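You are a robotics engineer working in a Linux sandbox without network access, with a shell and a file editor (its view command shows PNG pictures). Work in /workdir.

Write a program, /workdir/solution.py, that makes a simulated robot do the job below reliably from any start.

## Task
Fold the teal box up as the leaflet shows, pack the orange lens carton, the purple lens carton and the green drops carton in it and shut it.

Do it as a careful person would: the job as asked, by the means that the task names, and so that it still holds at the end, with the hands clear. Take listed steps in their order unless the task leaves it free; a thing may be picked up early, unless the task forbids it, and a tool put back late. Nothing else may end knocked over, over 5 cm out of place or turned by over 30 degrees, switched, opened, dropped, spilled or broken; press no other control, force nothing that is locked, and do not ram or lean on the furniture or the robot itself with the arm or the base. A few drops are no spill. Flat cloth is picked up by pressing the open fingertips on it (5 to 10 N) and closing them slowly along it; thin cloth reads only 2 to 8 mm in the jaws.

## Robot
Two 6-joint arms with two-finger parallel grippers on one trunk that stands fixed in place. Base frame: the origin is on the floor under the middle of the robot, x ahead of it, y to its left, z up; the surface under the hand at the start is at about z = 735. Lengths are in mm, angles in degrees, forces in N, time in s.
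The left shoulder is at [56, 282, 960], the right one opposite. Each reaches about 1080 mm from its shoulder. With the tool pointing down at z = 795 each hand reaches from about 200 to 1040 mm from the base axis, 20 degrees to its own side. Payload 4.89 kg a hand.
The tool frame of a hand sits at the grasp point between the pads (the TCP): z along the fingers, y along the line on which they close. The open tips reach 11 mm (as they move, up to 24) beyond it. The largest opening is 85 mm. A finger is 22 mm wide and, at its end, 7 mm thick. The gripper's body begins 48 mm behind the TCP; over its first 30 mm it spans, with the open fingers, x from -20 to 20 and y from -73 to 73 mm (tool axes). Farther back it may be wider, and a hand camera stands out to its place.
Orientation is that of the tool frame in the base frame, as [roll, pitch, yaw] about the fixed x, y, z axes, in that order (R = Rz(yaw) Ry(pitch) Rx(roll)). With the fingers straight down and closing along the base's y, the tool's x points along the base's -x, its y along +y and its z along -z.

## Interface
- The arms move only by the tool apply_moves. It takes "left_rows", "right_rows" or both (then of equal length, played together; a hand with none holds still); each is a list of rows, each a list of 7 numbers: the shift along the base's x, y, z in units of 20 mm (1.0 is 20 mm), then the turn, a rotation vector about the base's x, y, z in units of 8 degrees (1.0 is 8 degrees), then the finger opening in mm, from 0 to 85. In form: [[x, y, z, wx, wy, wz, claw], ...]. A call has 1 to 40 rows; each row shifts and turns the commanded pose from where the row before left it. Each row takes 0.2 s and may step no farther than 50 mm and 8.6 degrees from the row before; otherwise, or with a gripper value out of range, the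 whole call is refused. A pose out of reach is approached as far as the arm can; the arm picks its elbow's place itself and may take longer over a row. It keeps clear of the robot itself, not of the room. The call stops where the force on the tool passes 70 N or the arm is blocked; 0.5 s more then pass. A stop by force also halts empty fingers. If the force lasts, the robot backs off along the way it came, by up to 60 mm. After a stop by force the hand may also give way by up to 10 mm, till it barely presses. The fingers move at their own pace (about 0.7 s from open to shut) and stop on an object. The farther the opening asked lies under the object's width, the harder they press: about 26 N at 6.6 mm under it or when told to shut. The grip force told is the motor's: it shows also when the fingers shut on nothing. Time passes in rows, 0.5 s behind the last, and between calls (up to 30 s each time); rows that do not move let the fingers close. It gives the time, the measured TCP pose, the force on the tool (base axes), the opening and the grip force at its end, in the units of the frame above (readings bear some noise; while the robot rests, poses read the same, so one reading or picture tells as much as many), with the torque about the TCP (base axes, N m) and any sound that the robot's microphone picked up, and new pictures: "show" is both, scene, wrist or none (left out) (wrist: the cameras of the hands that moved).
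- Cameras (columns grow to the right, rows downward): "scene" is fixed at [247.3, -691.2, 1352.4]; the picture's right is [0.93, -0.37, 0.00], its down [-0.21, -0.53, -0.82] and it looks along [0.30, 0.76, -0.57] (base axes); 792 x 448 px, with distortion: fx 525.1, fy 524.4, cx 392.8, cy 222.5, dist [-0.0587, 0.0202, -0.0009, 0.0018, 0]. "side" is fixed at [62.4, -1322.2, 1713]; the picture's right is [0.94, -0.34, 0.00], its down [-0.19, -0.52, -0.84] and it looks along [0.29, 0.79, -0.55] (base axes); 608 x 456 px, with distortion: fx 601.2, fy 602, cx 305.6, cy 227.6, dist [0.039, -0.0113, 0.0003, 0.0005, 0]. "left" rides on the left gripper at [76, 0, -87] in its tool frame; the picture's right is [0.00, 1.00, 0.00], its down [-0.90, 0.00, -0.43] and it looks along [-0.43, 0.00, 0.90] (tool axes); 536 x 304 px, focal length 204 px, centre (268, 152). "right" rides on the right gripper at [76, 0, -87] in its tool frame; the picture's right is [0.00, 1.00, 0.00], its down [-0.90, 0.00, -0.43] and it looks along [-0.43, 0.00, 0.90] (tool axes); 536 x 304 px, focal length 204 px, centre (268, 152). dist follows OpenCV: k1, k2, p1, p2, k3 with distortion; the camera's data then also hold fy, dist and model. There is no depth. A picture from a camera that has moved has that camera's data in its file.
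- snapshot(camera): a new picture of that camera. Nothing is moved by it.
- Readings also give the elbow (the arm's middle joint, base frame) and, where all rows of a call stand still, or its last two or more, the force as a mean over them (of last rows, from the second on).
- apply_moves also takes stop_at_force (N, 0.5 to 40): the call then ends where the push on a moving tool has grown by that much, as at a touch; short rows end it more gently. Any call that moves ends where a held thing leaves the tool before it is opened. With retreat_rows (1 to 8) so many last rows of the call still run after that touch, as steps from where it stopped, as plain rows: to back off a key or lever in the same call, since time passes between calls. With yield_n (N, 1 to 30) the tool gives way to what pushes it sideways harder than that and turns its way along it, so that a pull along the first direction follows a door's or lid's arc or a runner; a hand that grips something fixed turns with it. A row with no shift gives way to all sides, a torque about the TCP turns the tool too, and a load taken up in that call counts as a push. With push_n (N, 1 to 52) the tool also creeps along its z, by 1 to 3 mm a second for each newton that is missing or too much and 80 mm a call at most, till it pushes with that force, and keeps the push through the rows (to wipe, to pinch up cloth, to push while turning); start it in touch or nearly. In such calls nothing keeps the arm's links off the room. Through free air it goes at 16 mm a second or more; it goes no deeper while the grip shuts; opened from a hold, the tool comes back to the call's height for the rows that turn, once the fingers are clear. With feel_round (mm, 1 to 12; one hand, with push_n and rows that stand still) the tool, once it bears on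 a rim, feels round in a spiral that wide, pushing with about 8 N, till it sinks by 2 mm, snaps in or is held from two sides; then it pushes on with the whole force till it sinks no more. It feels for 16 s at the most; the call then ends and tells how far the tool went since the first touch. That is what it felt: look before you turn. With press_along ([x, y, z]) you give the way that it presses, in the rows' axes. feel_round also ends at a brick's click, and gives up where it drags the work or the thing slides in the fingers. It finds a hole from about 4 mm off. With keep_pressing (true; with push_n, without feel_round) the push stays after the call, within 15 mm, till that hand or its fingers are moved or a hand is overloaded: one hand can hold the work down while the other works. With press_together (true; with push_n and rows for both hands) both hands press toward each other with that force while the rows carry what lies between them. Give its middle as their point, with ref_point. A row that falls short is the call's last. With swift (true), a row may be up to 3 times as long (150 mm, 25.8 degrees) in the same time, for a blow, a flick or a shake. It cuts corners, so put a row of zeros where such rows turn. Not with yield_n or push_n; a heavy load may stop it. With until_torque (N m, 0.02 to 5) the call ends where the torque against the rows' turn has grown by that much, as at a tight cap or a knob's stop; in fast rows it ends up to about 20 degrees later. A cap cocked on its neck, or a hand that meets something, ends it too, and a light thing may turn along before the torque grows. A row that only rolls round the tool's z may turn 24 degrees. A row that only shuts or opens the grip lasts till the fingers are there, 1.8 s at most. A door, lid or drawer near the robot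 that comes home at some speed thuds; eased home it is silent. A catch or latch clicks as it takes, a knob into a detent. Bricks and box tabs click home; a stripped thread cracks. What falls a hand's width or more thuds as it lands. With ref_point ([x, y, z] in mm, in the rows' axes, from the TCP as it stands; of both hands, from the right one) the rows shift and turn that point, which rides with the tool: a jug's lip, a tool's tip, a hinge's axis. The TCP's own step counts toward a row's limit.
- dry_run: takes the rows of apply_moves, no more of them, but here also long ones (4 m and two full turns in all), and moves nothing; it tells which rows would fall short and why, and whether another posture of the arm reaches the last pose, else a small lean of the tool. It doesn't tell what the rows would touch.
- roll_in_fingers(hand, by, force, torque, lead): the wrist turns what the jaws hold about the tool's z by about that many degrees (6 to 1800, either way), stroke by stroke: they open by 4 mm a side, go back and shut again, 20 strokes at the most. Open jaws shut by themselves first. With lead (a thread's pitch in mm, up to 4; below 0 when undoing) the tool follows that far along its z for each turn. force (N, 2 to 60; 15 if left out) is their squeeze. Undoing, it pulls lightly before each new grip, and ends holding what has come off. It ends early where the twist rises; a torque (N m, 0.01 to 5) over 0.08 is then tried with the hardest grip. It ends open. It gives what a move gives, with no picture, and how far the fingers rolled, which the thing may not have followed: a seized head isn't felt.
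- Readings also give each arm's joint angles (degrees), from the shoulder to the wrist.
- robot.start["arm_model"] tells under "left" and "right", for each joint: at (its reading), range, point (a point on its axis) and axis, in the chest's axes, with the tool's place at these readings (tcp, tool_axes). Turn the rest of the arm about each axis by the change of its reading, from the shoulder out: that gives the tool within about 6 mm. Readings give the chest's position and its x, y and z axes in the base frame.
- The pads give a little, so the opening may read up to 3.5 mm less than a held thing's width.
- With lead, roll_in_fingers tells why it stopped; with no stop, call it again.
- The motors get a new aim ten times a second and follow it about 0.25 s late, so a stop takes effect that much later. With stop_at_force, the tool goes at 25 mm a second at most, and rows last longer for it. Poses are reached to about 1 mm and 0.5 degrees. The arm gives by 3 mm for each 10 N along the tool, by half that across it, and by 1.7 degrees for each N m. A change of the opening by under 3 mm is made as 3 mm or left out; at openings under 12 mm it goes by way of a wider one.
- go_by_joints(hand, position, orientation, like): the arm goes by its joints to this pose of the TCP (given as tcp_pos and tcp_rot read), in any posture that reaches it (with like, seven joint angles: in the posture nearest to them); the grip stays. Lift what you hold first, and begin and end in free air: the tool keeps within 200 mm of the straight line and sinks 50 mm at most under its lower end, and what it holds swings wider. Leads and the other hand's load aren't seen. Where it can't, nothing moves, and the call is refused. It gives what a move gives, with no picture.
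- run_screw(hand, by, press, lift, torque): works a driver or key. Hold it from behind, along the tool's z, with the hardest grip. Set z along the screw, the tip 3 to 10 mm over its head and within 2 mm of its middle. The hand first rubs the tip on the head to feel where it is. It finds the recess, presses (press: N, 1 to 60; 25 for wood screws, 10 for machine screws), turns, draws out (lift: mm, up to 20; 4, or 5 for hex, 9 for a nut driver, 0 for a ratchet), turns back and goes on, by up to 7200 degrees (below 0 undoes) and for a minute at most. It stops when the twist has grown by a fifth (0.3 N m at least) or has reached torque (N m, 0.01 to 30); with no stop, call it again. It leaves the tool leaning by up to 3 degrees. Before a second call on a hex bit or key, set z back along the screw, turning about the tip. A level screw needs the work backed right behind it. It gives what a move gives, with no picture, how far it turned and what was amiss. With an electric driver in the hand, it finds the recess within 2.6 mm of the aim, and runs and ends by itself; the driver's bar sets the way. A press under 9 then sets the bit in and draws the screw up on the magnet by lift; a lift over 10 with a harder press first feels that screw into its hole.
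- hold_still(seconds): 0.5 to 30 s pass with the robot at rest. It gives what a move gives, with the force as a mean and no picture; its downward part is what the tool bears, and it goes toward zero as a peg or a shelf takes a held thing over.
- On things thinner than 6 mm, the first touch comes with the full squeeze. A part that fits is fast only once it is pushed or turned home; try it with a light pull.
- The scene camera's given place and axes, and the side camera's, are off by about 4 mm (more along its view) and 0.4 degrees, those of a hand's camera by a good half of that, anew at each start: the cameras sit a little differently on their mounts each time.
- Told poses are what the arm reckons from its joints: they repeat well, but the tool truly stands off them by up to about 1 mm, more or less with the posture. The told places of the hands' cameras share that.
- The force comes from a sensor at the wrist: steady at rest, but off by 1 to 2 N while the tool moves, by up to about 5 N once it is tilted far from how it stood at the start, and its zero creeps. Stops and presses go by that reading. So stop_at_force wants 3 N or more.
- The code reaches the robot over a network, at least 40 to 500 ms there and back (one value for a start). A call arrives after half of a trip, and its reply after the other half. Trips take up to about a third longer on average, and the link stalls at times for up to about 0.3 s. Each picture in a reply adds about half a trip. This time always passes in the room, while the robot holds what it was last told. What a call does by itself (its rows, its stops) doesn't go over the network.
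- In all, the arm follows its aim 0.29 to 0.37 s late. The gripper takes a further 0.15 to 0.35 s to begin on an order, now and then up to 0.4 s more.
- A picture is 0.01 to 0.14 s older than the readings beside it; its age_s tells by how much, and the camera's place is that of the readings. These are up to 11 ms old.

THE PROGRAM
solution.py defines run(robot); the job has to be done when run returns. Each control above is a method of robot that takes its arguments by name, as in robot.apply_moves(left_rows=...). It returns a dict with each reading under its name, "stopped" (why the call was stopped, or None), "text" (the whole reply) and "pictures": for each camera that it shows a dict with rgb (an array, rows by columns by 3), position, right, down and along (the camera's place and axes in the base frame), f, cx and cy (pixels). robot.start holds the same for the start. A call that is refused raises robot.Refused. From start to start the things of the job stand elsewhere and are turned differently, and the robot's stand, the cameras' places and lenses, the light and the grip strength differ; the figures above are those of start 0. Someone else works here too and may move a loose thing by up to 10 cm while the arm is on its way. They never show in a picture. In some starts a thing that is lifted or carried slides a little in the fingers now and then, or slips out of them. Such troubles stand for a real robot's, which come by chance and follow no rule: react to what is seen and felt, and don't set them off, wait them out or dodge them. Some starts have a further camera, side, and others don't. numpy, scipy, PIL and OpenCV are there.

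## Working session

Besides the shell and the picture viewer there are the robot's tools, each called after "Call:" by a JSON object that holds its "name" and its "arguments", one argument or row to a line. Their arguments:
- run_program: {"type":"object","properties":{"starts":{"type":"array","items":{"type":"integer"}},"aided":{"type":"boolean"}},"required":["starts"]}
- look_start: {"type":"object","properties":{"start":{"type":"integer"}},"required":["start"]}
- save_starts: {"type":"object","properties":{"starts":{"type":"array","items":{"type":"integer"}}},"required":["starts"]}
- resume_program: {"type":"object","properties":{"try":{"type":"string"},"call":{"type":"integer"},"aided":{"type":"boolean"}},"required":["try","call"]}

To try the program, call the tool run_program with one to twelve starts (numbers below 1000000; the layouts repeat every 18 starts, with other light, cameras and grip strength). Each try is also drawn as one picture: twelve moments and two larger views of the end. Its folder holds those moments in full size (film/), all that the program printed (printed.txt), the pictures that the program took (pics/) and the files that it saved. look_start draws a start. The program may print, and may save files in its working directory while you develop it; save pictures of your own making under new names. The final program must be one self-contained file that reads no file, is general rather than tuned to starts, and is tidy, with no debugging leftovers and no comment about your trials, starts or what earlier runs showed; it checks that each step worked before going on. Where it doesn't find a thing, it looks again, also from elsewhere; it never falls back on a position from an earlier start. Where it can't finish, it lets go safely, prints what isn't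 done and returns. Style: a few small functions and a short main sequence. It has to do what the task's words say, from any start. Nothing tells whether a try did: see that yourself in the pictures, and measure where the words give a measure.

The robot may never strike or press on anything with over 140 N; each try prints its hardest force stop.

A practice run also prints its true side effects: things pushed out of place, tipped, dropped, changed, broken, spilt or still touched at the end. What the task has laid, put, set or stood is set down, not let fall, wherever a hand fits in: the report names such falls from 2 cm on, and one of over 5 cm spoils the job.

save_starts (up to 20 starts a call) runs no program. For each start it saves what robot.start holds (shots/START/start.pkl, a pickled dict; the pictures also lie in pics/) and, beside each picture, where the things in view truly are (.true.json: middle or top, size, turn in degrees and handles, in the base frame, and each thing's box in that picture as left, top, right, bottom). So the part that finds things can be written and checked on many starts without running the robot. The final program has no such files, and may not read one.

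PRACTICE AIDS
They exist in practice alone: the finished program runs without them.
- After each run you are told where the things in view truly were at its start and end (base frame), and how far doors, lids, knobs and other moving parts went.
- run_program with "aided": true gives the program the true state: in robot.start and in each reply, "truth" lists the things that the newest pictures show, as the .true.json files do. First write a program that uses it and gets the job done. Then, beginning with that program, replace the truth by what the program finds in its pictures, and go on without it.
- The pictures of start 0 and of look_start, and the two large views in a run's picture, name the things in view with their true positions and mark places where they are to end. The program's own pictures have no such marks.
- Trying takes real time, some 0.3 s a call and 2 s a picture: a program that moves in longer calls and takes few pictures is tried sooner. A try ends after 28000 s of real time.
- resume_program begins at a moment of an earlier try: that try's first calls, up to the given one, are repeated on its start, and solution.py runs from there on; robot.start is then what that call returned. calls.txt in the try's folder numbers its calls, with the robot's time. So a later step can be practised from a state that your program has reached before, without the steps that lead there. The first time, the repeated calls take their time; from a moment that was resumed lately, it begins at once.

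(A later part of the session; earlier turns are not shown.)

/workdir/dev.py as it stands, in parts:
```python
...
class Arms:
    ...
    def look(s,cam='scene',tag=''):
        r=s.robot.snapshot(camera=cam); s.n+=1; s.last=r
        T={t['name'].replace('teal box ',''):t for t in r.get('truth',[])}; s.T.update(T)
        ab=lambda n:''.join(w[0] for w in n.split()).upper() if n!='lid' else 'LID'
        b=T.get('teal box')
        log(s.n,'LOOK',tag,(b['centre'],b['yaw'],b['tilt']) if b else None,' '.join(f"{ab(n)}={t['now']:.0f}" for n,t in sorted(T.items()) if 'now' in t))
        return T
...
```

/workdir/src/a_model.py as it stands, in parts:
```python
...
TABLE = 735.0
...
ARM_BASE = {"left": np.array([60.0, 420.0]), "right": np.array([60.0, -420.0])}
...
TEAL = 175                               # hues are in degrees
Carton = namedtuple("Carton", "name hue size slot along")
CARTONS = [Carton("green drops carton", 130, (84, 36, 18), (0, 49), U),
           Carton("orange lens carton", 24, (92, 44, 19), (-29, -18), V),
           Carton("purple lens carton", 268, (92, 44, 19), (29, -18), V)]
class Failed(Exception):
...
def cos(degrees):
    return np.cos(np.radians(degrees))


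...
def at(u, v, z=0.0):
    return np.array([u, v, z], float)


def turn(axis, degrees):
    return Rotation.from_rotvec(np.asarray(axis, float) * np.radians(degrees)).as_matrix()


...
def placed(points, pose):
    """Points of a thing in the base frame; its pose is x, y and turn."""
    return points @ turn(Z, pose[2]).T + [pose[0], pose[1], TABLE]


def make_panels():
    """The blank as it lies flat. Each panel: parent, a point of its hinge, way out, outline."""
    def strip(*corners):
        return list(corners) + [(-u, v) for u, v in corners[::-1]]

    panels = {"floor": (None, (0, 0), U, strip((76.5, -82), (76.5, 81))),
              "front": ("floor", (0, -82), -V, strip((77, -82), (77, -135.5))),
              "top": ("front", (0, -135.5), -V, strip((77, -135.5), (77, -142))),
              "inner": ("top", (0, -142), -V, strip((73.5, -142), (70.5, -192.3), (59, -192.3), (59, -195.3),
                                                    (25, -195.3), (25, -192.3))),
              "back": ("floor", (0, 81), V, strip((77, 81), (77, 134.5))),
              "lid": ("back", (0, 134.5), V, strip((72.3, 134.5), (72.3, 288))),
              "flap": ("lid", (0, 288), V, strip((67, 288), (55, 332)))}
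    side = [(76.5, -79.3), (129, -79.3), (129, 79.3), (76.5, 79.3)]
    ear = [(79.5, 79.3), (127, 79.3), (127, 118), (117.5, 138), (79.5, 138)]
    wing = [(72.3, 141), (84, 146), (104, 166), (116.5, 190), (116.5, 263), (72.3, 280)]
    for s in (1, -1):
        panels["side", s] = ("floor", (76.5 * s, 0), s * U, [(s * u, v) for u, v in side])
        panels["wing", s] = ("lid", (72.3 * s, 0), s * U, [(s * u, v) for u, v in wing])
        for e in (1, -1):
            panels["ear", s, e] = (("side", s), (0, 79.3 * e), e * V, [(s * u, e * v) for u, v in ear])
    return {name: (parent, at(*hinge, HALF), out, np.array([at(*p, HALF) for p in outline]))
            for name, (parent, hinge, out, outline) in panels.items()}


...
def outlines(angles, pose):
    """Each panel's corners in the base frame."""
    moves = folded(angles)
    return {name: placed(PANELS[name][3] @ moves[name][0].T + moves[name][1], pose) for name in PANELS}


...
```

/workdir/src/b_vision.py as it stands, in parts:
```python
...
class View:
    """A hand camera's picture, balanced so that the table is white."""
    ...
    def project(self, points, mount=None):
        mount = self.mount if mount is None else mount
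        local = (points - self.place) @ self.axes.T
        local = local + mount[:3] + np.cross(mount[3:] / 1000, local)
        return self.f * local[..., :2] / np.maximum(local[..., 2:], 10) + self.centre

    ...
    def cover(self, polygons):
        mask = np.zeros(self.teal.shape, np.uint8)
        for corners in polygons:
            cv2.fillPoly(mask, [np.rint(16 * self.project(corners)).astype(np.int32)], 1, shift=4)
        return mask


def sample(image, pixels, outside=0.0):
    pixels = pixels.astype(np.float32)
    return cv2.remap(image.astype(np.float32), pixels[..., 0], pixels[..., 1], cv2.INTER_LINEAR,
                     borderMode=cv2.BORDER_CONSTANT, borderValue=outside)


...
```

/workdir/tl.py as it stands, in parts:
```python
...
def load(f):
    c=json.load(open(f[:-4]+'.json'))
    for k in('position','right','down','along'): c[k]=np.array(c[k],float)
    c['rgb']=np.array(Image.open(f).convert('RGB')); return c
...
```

View /workdir/v/a.png

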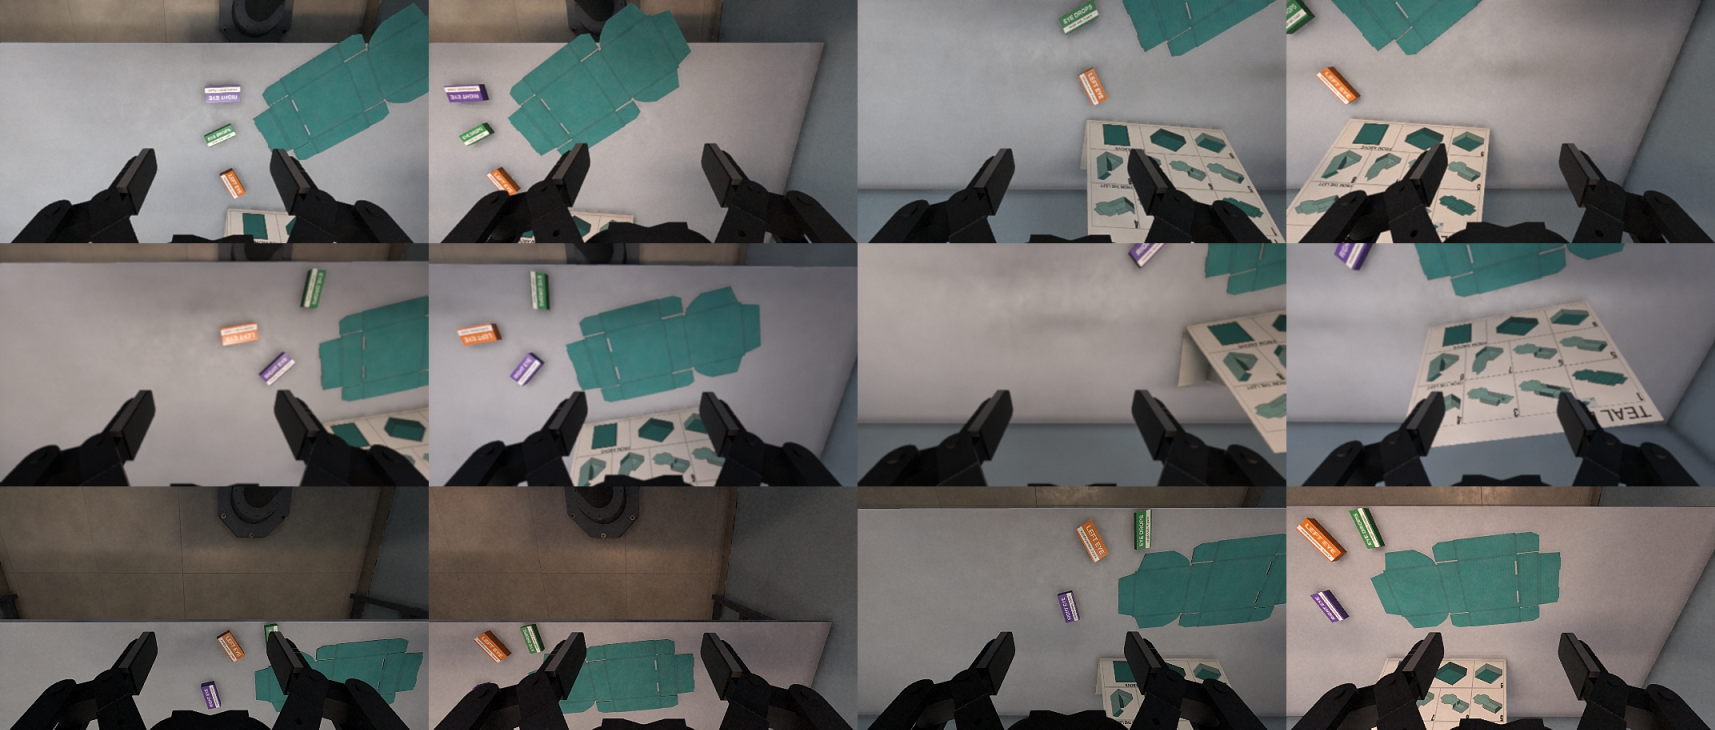

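```bash
cd /workdir; cat > src/c_place.py <<'E'


# ---------------------------------------------------------------- making room

def room_map(views, things):
    """For each cell of the table, the distance to anything but these things: a rim, a wall, the leaflet."""
    plain = np.zeros(CELLS.shape[:2], bool)
    cluttered = plain.copy()
    for view in views:
        fingers = view.dark.astype(np.uint8)
        fingers[:int(view.centre[1]) + 20] = 0
        hidden = cv2.dilate(fingers, np.ones((13, 13), np.uint8)) > 0
        own = cv2.dilate(view.cover(things), np.ones((17, 17), np.uint8)) > 0
        shade = np.log(cv2.GaussianBlur(view.rgb, (0, 0), 1.0) + 0.1)
        contrast = cv2.morphologyEx(shade, cv2.MORPH_GRADIENT, np.ones((5, 5), np.uint8)).max(2)
        pixels = view.project(CELLS)
        plain |= sample(~hidden, pixels) > 0.9
        cluttered |= sample(((contrast > 0.2) | view.dark | view.teal) & ~own & ~hidden, pixels) > 0.3
    free = np.pad(plain & ~cluttered, 1).astype(np.uint8)
    _, labels, stats, _ = cv2.connectedComponentsWithStats(cv2.morphologyEx(free, cv2.MORPH_OPEN, np.ones((9, 9))))
    table = labels == 1 + stats[1:, cv2.CC_STAT_AREA].argmax()
    return CELL * cv2.distanceTransform(table.astype(np.uint8), cv2.DIST_L2, 5)[1:-1, 1:-1]


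def room_at(room, points):
    return sample(room, (points[..., 1::-1] - CELLS[0, 0, 1::-1]) / CELL)


def strain(name, points):
    """By how much these points lie outside the comfortable reach of an arm."""
    distance = np.linalg.norm(points[..., :2] - ARM_BASE[name], axis=-1)
    return np.maximum(0, np.maximum(330 - distance, distance - 850))


def roles(yaw):
    """The names of the front hand and the back hand."""
    return ("right", "left") if cos(yaw) > 0 else ("left", "right")


def choose_workplace(room, box):
    """Where to fold: square to the robot, with room all round and within reach of both arms."""
    yaw = 0 if cos(box[2]) > 0 else 180
    front, back = roles(yaw)
    places = np.mgrid[350:850:10, -200:300:10, TABLE:TABLE + 1].reshape(3, -1).T[:, None]
    ahead = turn(Z, yaw) @ V
    needed = np.array([u * U + v * ahead for u in range(-150, 201, 25) for v in range(-240, 381, 20)])
    cost = np.maximum(0, 30 - room_at(room, places + needed)).reshape(len(places), 15, -1).max(2).sum(1)
    for name, works in ((front, [(-120, 0), (120, 0), (0, -230), (0, 215)]), (back, [(-110, 230), (110, 230), (0, 340)])):
        cost += 2 * strain(name, places + [u * U + v * ahead for u, v in works]).sum(1)
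    cost += 0.05 * np.linalg.norm(places[:, 0, :2] - (at(480, 0) - 30 * ahead)[:2], axis=1)
    return np.array([*places[cost.argmin(), 0, :2], yaw])
E
python3 - <<'E'
import re
s=open('/workdir/src/a_model.py').read()
s=s.replace('''Carton = namedtuple''','''CELL = 5                                 # the grid on which the table is mapped
CELLS = np.mgrid[150:1150:CELL, -750:800:CELL, TABLE:TABLE + 1][..., 0].transpose(1, 2, 0)
Carton = namedtuple''')
s=s.replace('''    return Rotation.from_rotvec(np.asarray(axis, float) * np.radians(degrees)).as_matrix()''','''    return cv2.Rodrigues(np.radians(degrees) * np.asarray(axis, float))[0]''')
s=s.replace("strip((77, -135.5), (77, -142))","strip((73.5, -135.5), (73.5, -142))")
open('/workdir/src/a_model.py','w').write(s)
E
cat > /tmp/t3.py <<'E'
import pickle,time
exec(open('src/a_model.py').read()+open('src/b_vision.py').read()+open('src/c_place.py').read())
np.set_printoptions(suppress=True,precision=1,linewidth=200)
ims=[]
for s in (0,1,3,4,5,7,11,12,17):
    S=pickle.load(open(f'runs/033_start{s}/data.pkl','rb'))
    T={t['name']:t for x in S for t in x[3]['truth']}
    vs=[View(p,np.zeros(6)) for tag,c,p,r in S if tag in('near','far')]
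    box=np.r_[T['teal box']['centre'][:2],T['teal box']['yaw']]
    things=list(outlines({},box).values())
    for c in CARTONS:
        p=np.r_[T[c.name]['centre'][:2],T[c.name]['yaw']]
        things.append(placed(np.array([(-1,-1,1),(1,-1,1),(1,1,1),(-1,1,1)])*(np.array(c.size)/2+[10,10,0]),p))
    t=time.time();room=room_map(vs,things); w=choose_workplace(room,box); print(s,box,w,round(time.time()-t,2),T['box leaflet']['centre'],T['box leaflet']['yaw'])
    im=cv2.applyColorMap(np.clip(room*2,0,255).astype(np.uint8),cv2.COLORMAP_BONE); im[room==0]=(0,0,120)
    px=lambda P:np.rint((P[:,1::-1]-CELLS[0,0,1::-1])/CELL).astype(np.int32)
    for t in things: cv2.polylines(im,[px(t)],True,(0,160,0))
    for t in outlines({},w).values(): cv2.polylines(im,[px(t)],True,(255,80,0))
    cv2.putText(im,str(s),(5,15),0,.5,(255,255,255))
    ims.append(im)
im=np.vstack([np.hstack(ims[i:i+3]) for i in (0,3,6)]); cv2.imwrite('v/a.png',cv2.resize(im,None,fx=1.5,fy=1.5))
E
python3 /tmp/t3.py
```

```text
0 [433. 165. -35.] [430. -40.   0.] 0.9 [831.0, 111.0, 868.0] -73.0
1 [454.  60.  33.] [490. -30.   0.] 0.29 [917.0, -3.0, 868.0] -95.0
3 [398. 132. -25.] [370. -70.   0.] 0.22 [754.0, 122.0, 868.0] -86.0
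4 [470. 240.  13.] [ 440. -110.    0.] 0.26 [758.0, 276.0, 868.0] -80.0
5 [606. 109.  -9.] [490. -30.   0.] 0.25 [888.0, -17.0, 868.0] -106.0
7 [463. 311. -36.] [450. -40.   0.] 0.24 [829.0, 178.0, 868.0] -78.0
11 [584. 203.  10.] [500. -40.   0.] 0.53 [874.0, 193.0, 868.0] -87.0
12 [605.  62.   3.] [480. -30.   0.] 0.24 [884.0, 166.0, 868.0] -102.0Traceback (most recent call last):
  File "/tmp/t3.py", line 14, in <module>
    t=time.time();room=room_map(vs,things); w=choose_workplace(room,box); print(s,box,w,round(time.time()-t,2),T['box leaflet']['centre'],T['box leaflet']['yaw'])
                                                                                                               ~^^^^^^^^^^^^^^^
KeyError: 'box leaflet'
```

View /workdir/v/a.png

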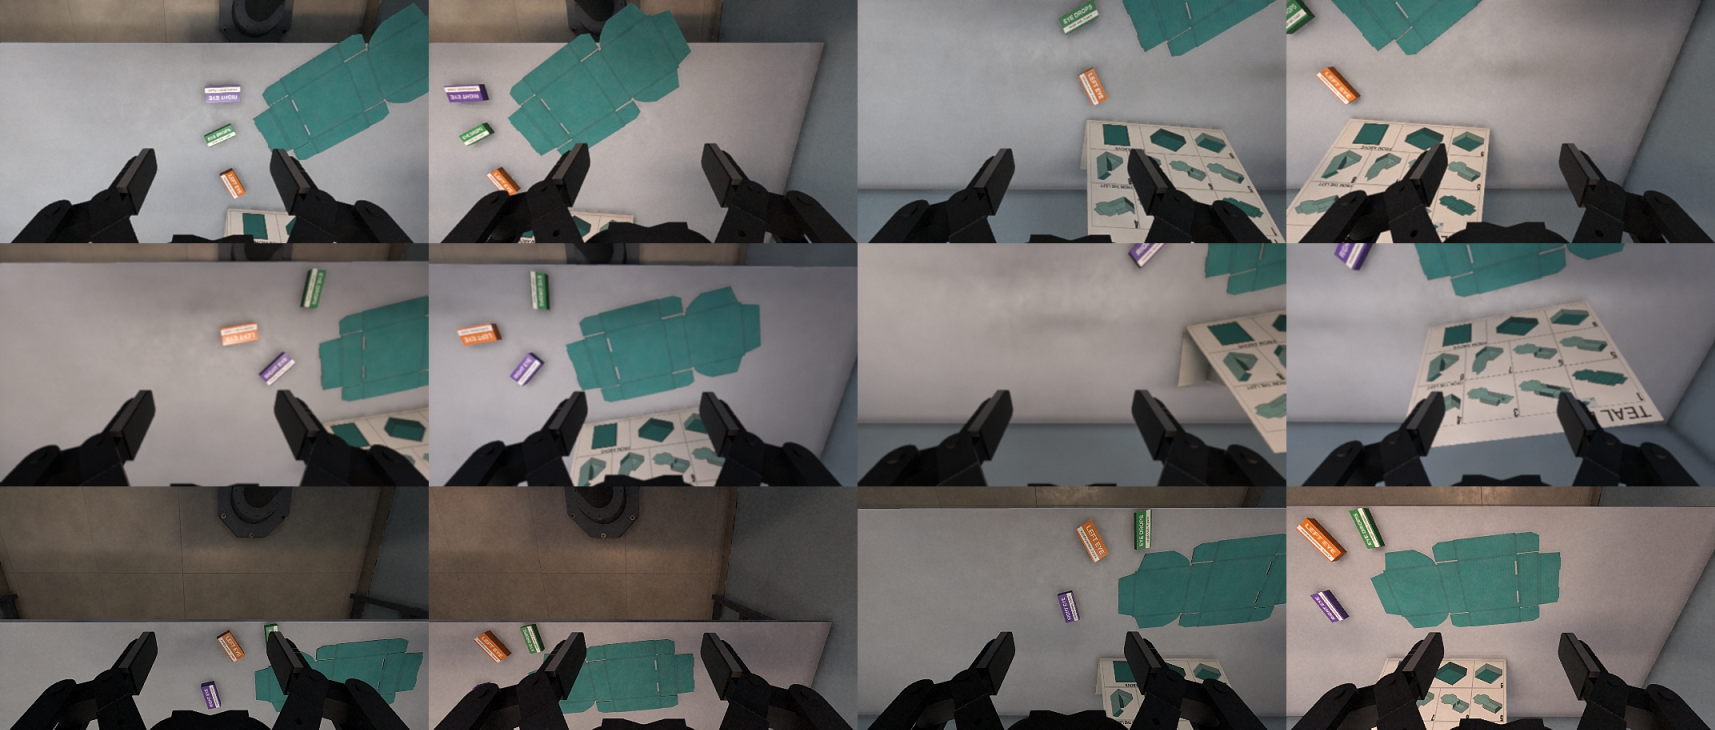

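```bash
cd /workdir; sed -i "s/,T\['box leaflet'\]\['centre'\],T\['box leaflet'\]\['yaw'\])/)/" /tmp/t3.py; python3 /tmp/t3.py | tail -1
```

```text
17 [ 743.  220. -174.] [710. 100. 180.] 0.24
```

View /workdir/v/a.png

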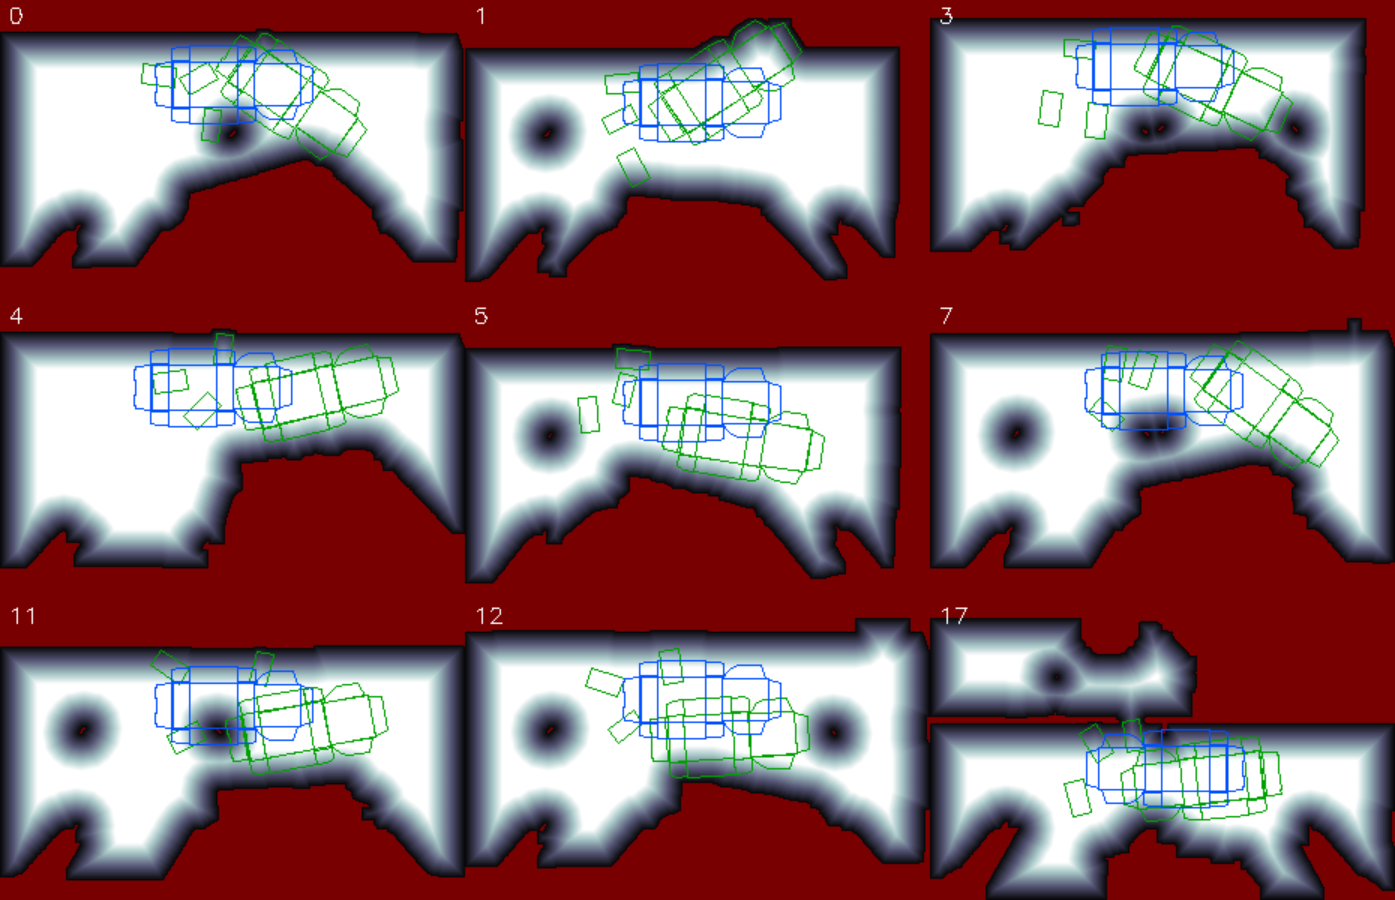

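```bash
cd /workdir; cut -c1-200 runs/026_start2/log.txt | sed 's/STOP stopped in.*//' | sed -n '1,200p' | grep -v "^ *(" | cut -c1-170; echo; cut -c1-200 runs/027_start2/log.txt | head -16
```

```text
1  l [  2.8 168.9 103.3] F[ 0.   0.9 -0.5] g0.0 e0.4 | r [ 100.1 -199.8  150.3] F[-0.8 -0.2 -0.2] g0.0 e0.3 
2  l [-30.2   0.2  10.6] F[ 1.2 -0.7 -0.9] g0.0 e0.8 | r [ 100.  -200.   150.4] F[-0.8 -0.1  0.5] g0.0 e0.4 
3 hold l [-29.3  -0.1   5.2] F[-4.4 -0.6 38.6] g0.0 e2.1 | r [  99.6 -200.   150.6] F[-0.9 -0.4  0.2] g0.0 e0.7 
4  l [-29.3  -0.1   5.2] F[-3.6 -0.9 38. ] g0.0 e2.1 | r [112.1 -15.5   7.8] F[-0.2  0.   0.6] g50.3 e0.8 
5  l [-29.2  -0.1   5.2] F[-4.  -1.4 38.4] g0.0 e2.1 | r [111.9 -14.8   2.6] F[-0.8 -0.2  0.3] g50.3 e0.0 
6  l [-29.2  -0.1   5.2] F[-4.  -1.1 38.4] g0.0 e2.1 | r [103.3 -15.5   2.5] F[ 4.7 -0.8  0.6] g51.2 e2.1 
7  l [-29.2  -0.1   5.2] F[-4.1 -1.1 39.1] g0.0 e2.1 | r [102.6 -15.5   2.9] F[10.5 -0.4  0.5] g52.0 e3.3 
8 lift z0.4 r47.5 f11.3 l [-29.2  -0.1   5.2] F[-3.8 -1.  37.8] g0.0 e2.1 | r [ 59.3 -14.9  53.4] F[ 4.2 -1.5  5.3] g51.2 e3.0 
9 past l [-29.2  -0.1   5.2] F[-3.5 -0.8 38.9] g0.0 e2.1 | r [ 47.2 -14.8  44.3] F[3.2 0.6 3.1] g51.2 e1.7 
10 over l [-29.2  -0.1   5.2] F[-4.1 -0.9 38.2] g0.0 e2.1 | r [ 42.5 -14.   26.6] F[ 8.4 -0.7  9.3] g15.6 e6.2 
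12 LOOK  ([469.0, 69.0, 736.0], 1.0, 0) BW=0 FW=0 IW=0 LBE=0 LFE=0 LS=0 LID=-0 RBE=-15 RFE=-15 RS=142 WT=0
13  l [-29.2   0.    5.2] F[-3.6 -0.9 38.4] g0.0 e2.1 | r [ 50.1 -13.6  34.6] F[-0.3 -0.2  1.3] g14.5 e0.0 
14  again l [-29.1   0.    5.2] F[-3.7 -0.6 38. ] g0.0 e2.1 | r [ 84.3 -14.4 106.1] F[-0.6  1.  -0.6] g13.9 e0.2 
15  l [-29.1  -0.    5.2] F[-3.5 -0.5 37.9] g0.0 e2.1 | r [  -0.  -129.5  129.6] F[0.  0.3 0.3] g50.0 e0.6 
16  l [-30.2   0.8  82.2] F[ 1.9 -0.3 -0.8] g0.0 e14.8 | r [   0.4 -129.9  129.5] F[-0.1  0.2  0.1] g50.0 e0.7 
17 LOOK  ([469.0, 70.0, 736.0], 1.0, 0) BW=0 FW=0 IW=-0 LBE=0 LFE=0 LS=0 LID=-0 RBE=-1 RFE=-1 RS=84 WT=0
18  l [29.9 -0.9  9.9] F[ 1.6 -0.7 -1.4] g0.0 e0.9 | r [   0.2 -129.9  129.7] F[-0.3  0.1  0.2] g50.0 e0.4 
19 hold l [30.6 -0.3  5.4] F[-6.2 -1.8 39. ] g0.0 e1.8 | r [  -0.2 -130.1  129.8] F[-0.1  0.2  0.2] g50.0 e0.3 
20  l [30.7 -0.3  5.4] F[-6.6 -1.7 39.6] g0.0 e1.9 | r [-112.6  -14.6    7.5] F[-0.4 -0.1  0.5] g50.0 e0.6 
21  l [30.8 -0.2  5.4] F[-5.8 -1.5 39.1] g0.0 e1.9 | r [-112.2  -14.5    2.8] F[ 0.2 -0.1  0.4] g50.0 e0.0 
22  l [30.8 -0.2  5.4] F[-5.4 -1.4 38.4] g0.0 e1.9 | r [-103.3  -15.3    2.9] F[-7.1 -0.3  2.4] g51.2 e2.2 
23  l [31.  -0.2  5.5] F[-5.1 -1.8 38.3] g0.0 e1.9 | r [-103.1  -15.4    2.9] F[-8.8  0.6  3.2] g51.7 e3.1 
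24 lift z0.7 r48.3 f9.0 l [32.5 -0.3  5. ] F[-1.5 -1.4 38.1] g0.0 e3.2 | r [-58.3 -15.9  53.5] F[-4.2 -0.1  3.6] g50.8 e2.0 
25 past l [32.5 -0.3  5. ] F[-1.2 -1.7 38.4] g0.0 e3.2 | r [-46.1 -15.3  43.5] F[-4.2  0.9  3.2] g50.8 e0.7 
26 over l [32.6 -0.3  5. ] F[-0.8  0.2 40.2] g0.0 e3.3 | r [-40.1 -14.9  24.6] F[-13.8   0.1  17. ] g17.2 e5.3 
28 LOOK  ([471.0, 70.0, 736.0], 1.0, 0) BW=0 FW=0 IW=-0 LBE=-23 LFE=-24 LS=145 LID=-0 RBE=-1 RFE=-1 RS=84 WT=0
29  l [33.1 -0.3  5.1] F[ 0.9 -1.  40.3] g0.0 e3.6 | r [-57.5 -15.5  37.2] F[-1.3  1.4  0. ] g13.9 e0.0 
30  again l [33.1 -0.2  5.1] F[ 1.3 -1.2 40.4] g0.0 e3.6 | r [-83.7 -14.6 105.5] F[-0.7  1.6  0.2] g13.9 e1.1 
31  l [33.  -0.2  5.1] F[ 1.2 -0.6 40.2] g0.0 e3.5 | r [  -0.1 -129.9  129.9] F[-0.4  0.4  0.3] g50.0 e0.1 
32  l [30.  -0.1 80.1] F[ 0.6  0.3 -2.1] g0.0 e17.0 | r [   0.7 -129.7  129.6] F[0.2 0.4 0.4] g49.6 e1.0 
33 LOOK  ([471.0, 70.0, 736.0], 1.0, 0) BW=0 FW=0 IW=-0 LBE=-10 LFE=-10 LS=84 LID=-0 RBE=-1 RFE=-1 RS=84 WT=0
34 LOOK  ([471.0, 70.0, 736.0], 1.0, 0) BW=0 FW=0 IW=-0 LBE=-10 LFE=-10 LS=84 LID=-0 RBE=-1 RFE=-1 RS=84 WT=0
box [471.4  70.2] 1.26
35  l [ -0.2 109.5  10.4] F[-0.9  0.2 -0.8] g0.0 e0.7 | r [  -3.  -130.   129.8] F[-0.2  0.1  0.2] g50.0 e0.8 
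36 hold l [ -0.2 110.    5.1] F[-3.  -1.5 20. ] g0.0 e2.0 | r [  -2.9 -130.1  129.7] F[-0.3  0.   0.1] g50.0 e0.9 
37 ear l [ -0.1 110.    5.1] F[-2.9 -1.4 19.7] g0.0 e2.0 | r [  81.2 -123.3   23.1] F[-0.7  0.3  0.3] g35.5 e1.1 
38 grip l [  0.1 110.    5.1] F[-2.  -2.1 19.2] g0.0 e2.0 | r [  77.5 -122.7   23.8] F[-0.4  0.4  0.4] g2.7 e1.1 
39 swing l [  0.4 109.7   5.1] F[-1.4 -3.1 19.1] g0.0 e2.0 | r [ 52.  -41.9  23.5] F[-1.4  3.8  0.5] g3.2 e1.0 
41  l [  0.7 109.4   5.3] F[-1.2 -2.  19.3] g0.0 e1.9 | r [ 32.7 -78.9  23.5] F[-2.4  2.9  0.8] g3.2 e0.5 
42  l [  0.7 109.4   5.3] F[-1.1 -2.5 18.8] g0.0 e1.9 | r [ 33.5 -79.4 109.9] F[ 0.2 -0.  -0.2] g20.1 e1.0 
43 ear l [  0.7 109.4   5.3] F[-1.8 -0.6 18.8] g0.0 e1.9 | r [ -79.3 -123.1   23.9] F[-0.3  0.2  0.7] g36.0 e1.2 
44 grip l [  0.7 109.3   5.3] F[-1.6  0.4 18.7] g0.0 e2.0 | r [ -76.  -123.8   23.9] F[-1.8  0.   1.3] g3.2 e0.7 
45 swing l [  0.7 109.2   5.3] F[-0.6 -4.9 18.4] g0.0 e2.0 | r [-53.2 -40.2  23.8] F[0.4 5.2 1.6] g3.2 e1.8 
47  l [  0.7 109.2   5.3] F[-0.6 -4.1 18.5] g0.0 e2.0 | r [-30.4 -79.   24.1] F[1.5 2.2 2. ] g2.7 e2.1 
48  l [  0.7 109.2   5.4] F[-1.2 -3.3 21.1] g0.0 e2.0 | r [-31.2 -80.  109.4] F[ 0.2 -0.  -0.6] g20.1 e1.6 
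49  l [ -0.6 109.7  48.7] F[ 1.6 -0.4 -1.1] g0.0 e8.3 | r [-30.9 -79.7 109. ] F[-0.5  0.8 -0.3] g20.1 e2.0 
50  l [ 0.5 49.8 10.3] F[ 1.5 -0.5 -0.3] g0.0 e0.6 | r [-31.  -79.9 109.4] F[-0.6  0.2  0.6] g20.1 e1.8 
51 hold l [ 0.8 49.9  6.2] F[-4.4 -1.8 34. ] g0.0 e1.3 | r [-31.3 -79.7 110.3] F[-0.9  0.   0.2] g20.1 e1.3 
52  l [ 0.8 49.9  6.2] F[-4.2 -2.8 34.5] g0.0 e1.3 | r [   1.1 -176.     7.3] F[-0.5  0.4  0.8] g50.0 e1.3 
53  l [ 0.9 49.9  6.2] F[-4.1 -1.4 34.7] g0.0 e1.3 | r [   0.5 -176.1    3. ] F[-0.2  0.6  0.5] g50.0 e0.0 
54  l [ 1.  50.   6.2] F[-4.2 -1.  34.2] g0.0 e1.4 | r [   0.6 -167.     2.5] F[-0.1 -6.5  1.8] g51.2 e2.6 
55 lift z0.8 r107.3 f7.1 l [ 1.6 50.6  6.5] F[-2.3 -0.8 33.5] g0.0 e1.9 | r [  0.2 -92.8 100.6] F[0.  0.2 0.6] g50.0 e0.9 
RETRY
56  l [ 1.6 50.6  6.5] F[-2.5 -0.9 34.2] g0.0 e1.9 | r [   0.4 -175.5    6.8] F[-0.5  0.5  0.6] g50.0 e0.5 
57  l [ 1.7 50.6  6.5] F[-2.1 -0.8 33.6] g0.0 e1.9 | r [   0.3 -175.3    3.1] F[0.  0.9 0.7] g50.0 e0.0 
58  l [ 1.7 50.6  6.4] F[-2.1 -0.5 33.8] g0.0 e1.9 | r [  -0.2 -166.5    2.7] F[ 0.3 -5.4  0.5] g50.8 e2.0 
59  l [ 1.7 50.6  6.4] F[-1.8 -0.8 33.2] g0.0 e1.9 | r [  -0.2 -166.     2.4] F[-1.5 -7.5  2.9] g51.2 e2.7 
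60 lift z0.8 r106.1 f8.4 l [ 1.8 50.8  6.4] F[-1.7  0.  33.9] g0.0 e2.1 | r [  -0.2 -165.9    9.6] F[ 1.4 -2.1  0.5] g50.3 e0.0 
61 lift z0.8 r106.1 f8.4 again l [ 2.  51.   6.4] F[-1.5 -0.1 33.5] g0.0 e2.4 | r [ -0.2 -92.3 100.1] F[-0.7 -1.1  0.6] g50.0 e0.4 
RETRY
62  l [ 2.1 50.9  6.5] F[ 0.1 -3.5 35.6] g0.0 e2.4 | r [   0.4 -174.6    7.3] F[-0.3  0.5  1. ] g50.0 e0.8 
63  l [ 2.1 51.   6.4] F[ 1.4 -0.4 33.3] g0.0 e2.4 | r [   0.1 -173.8    3.4] F[0.4 0.7 1.6] g50.0 e0.0 
64  l [ 2.1 51.   6.4] F[ 1.6 -0.6 33. ] g0.0 e2.4 | r [   0.1 -165.8    2.6] F[-0.8 -1.5  2.3] g50.3 e1.5 
65  l [ 2.1 51.   6.4] F[ 1.3 -0.1 33.3] g0.0 e2.4 | r [   0.  -164.9    2.5] F[ 0.2 -9.2  1.9] g51.2 e3.4 
66 lift z1.1 r104.3 f9.9 l [ 2.1 51.1  6.4] F[ 1.1  0.1 32.9] g0.0 e2.4 | r [   0.2 -164.5   10.5] F[ 0.7 -2.5  1.1] g50.3 e0.0 
67 lift z1.1 r104.3 f9.9 again l [ 1.9 51.2  6. ] F[ 1.   0.2 33.2] g0.0 e2.5 | r [ -0.2 -91.7  98.8] F[-0.6 -1.1  0.2] g50.0 e0.3 
RETRY
68  l [ 1.9 51.2  6. ] F[ 0.9  0.9 33.5] g0.0 e2.5 | r [  -0.5 -186.3   81.6] F[0.3 1.1 0.8] g50.0 e1.0 
69  l [ 1.9 51.2  6. ] F[ 0.8 -0.7 33.2] g0.0 e2.5 | r [  -0.  -237.6   12.7] F[-0.1  0.9  0.5] g50.0 e1.2 
70 raise l [ 2.  51.2  6. ] F[ 1.5 -1.1 33.1] g0.0 e2.6 | r [   0.1 -114.8   84.4] F[-0.8 -0.1  0.2] g49.6 e0.4 
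71 roll l [ 2.  51.2  6. ] F[ 1.3 -0.5 33.5] g0.0 e2.6 | r [  0.5 -78.6  73.3] F[-0.6 -1.   3.5] g50.3 e0.9 
72 roll l [ 2.  51.2  6. ] F[ 0.9 -0.5 33. ] g0.0 e2.6 | r [ -0.1 -60.   50. ] F[-1.  -0.3  4.7] g51.2 e1.3 
73 down l [ 2.  51.2  6. ] F[ 2.  -1.1 32.6] g0.0 e2.6 | r [ -0.1 -61.2  34.7] F[-0.1  0.6  5. ] g43.5 e1.9 
74 down l [ 2.  51.2  6.1] F[ 1.  -0.1 33.7] g0.0 e2.6 | r [ -0.4 -69.8  25. ] F[0.8 3.5 0.5] g28.4 e0.0 
75 down again l [ 2.  51.2  6. ] F[ 1.7 -0.8 33.3] g0.0 e2.6 | r [  0.1 -69.7  23.5] F[-0.3  1.7  3.2] g28.4 e0.9 
76 down l [ 2.  50.9  6.1] F[ 1.7 -2.1 32.7] g0.0 e2.4 | r [  0.1 -73.6  20.3] F[-1.6 11.8  7.7] g19.2 e4.6 
77 pinch l [ 2.  50.7  6.1] F[ 2.7 -3.  32.7] g0.0 e2.3 | r [  0.3 -74.8  20.4] F[-4.6 10.7 14.7] g17.2 e6.5 
78 LOOK  ([474.0, 71.0, 736.0], 1.0, 0) BW=0 FW=89 IW=87 LBE=-10 LFE=90 LS=90 LID=-0 RBE=-1 RFE=90 RS=90 WT=80
79  l [ 2.  50.7  6.1] F[ 1.1 -1.4 33.4] g0.0 e2.3 | r [  0.5 -79.7  95. ] F[ 0.3 -0.   0. ] g29.9 e1.2 
80 LOOK  ([474.0, 71.0, 736.0], 1.0, 0) BW=0 FW=51 IW=52 LBE=-10 LFE=88 LS=86 LID=-1 RBE=-1 RFE=85 RS=84 WT=54
81 LOOK  ([474.0, 71.0, 736.0], 1.0, 0) BW=0 FW=51 IW=52 LBE=-10 LFE=88 LS=86 LID=-1 RBE=-1 RFE=85 RS=84 WT=54

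1  l [ 0.5 50.   6.2] F[ 1.1 -0.9 33.3] g0.0 e0.0 | r [  0.2 -70.3   4.4] F[-1.1  2.3  1.9] g28.4 e1.2 
     ([473.0, 71.0, 736.0], 1.0, 0) FW=89 IW=63 LBE=-10 LFE=90 LS=90 RBE=-1 RFE=90 RS=90 WT=97
2  l [ 0.5 50.   6.2] F[ 1.3 -1.1 33. ] g0.0 e0.0 | r [  0.1 -70.    4.8] F[ 1.2  3.4 -0.6] g28.4 e2.4 
     ([473.0, 71.0, 736.0], 1.0, 0) FW=89 IW=63 LBE=-10 LFE=90 LS=90 RBE=-1 RFE=90 RS=90 WT=96
3  l [ 0.5 49.8  6.3] F[ 1.1 -1.6 33.6] g0.0 e0.2 | r [ -0.  -71.6   5.5] F[ 0.8  7.3 -0.1] g23.6 e2.1 
     ([473.0, 71.0, 736.0], 1.0, 0) FW=89 IW=76 LBE=-10 LFE=90 LS=90 RBE=-1 RFE=90 RS=90 WT=87
4  l [ 0.5 49.7  6.3] F[ 1.1 -2.4 32.9] g0.0 e0.3 | r [  0.  -74.5   5.8] F[0.1 7.4 0.1] g18.0 e1.7 
     ([473.0, 71.0, 736.0], 1.0, 0) FW=89 IW=94 LBE=-10 LFE=90 LS=89 RBE=-1 RFE=90 RS=89 WT=76
5  l [ 0.5 49.6  6.3] F[ 1.  -2.3 33.3] g0.0 e0.4 | r [  0.2 -76.3   6.2] F[0.1 6.1 0.3] g14.8 e1.4 
     ([473.0, 71.0, 736.0], 1.0, 0) FW=89 IW=102 LBE=-10 LFE=90 LS=89 RBE=-1 RFE=90 RS=89 WT=71
6 pinch l [ 0.5 49.5  6.3] F[ 0.6 -2.7 32.7] g0.0 e0.5 | r [  0.1 -79.1   6.3] F[0.2 4.7 0.2] g9.2 e1.5 
     ([473.0, 71.0, 736.0], 1.0, 0) FW=90 IW=109 LBE=-10 LFE=90 LS=89 RBE=-1 RFE=90 RS=89 WT=71
t: 218.2
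left_tcp_pos: [471.9, 137.5, 757.8]
left_tcp_rot: [-134.2, 0.4, -178.4]
left_wrist_force: [0.7, -2.7, 32.7]
```

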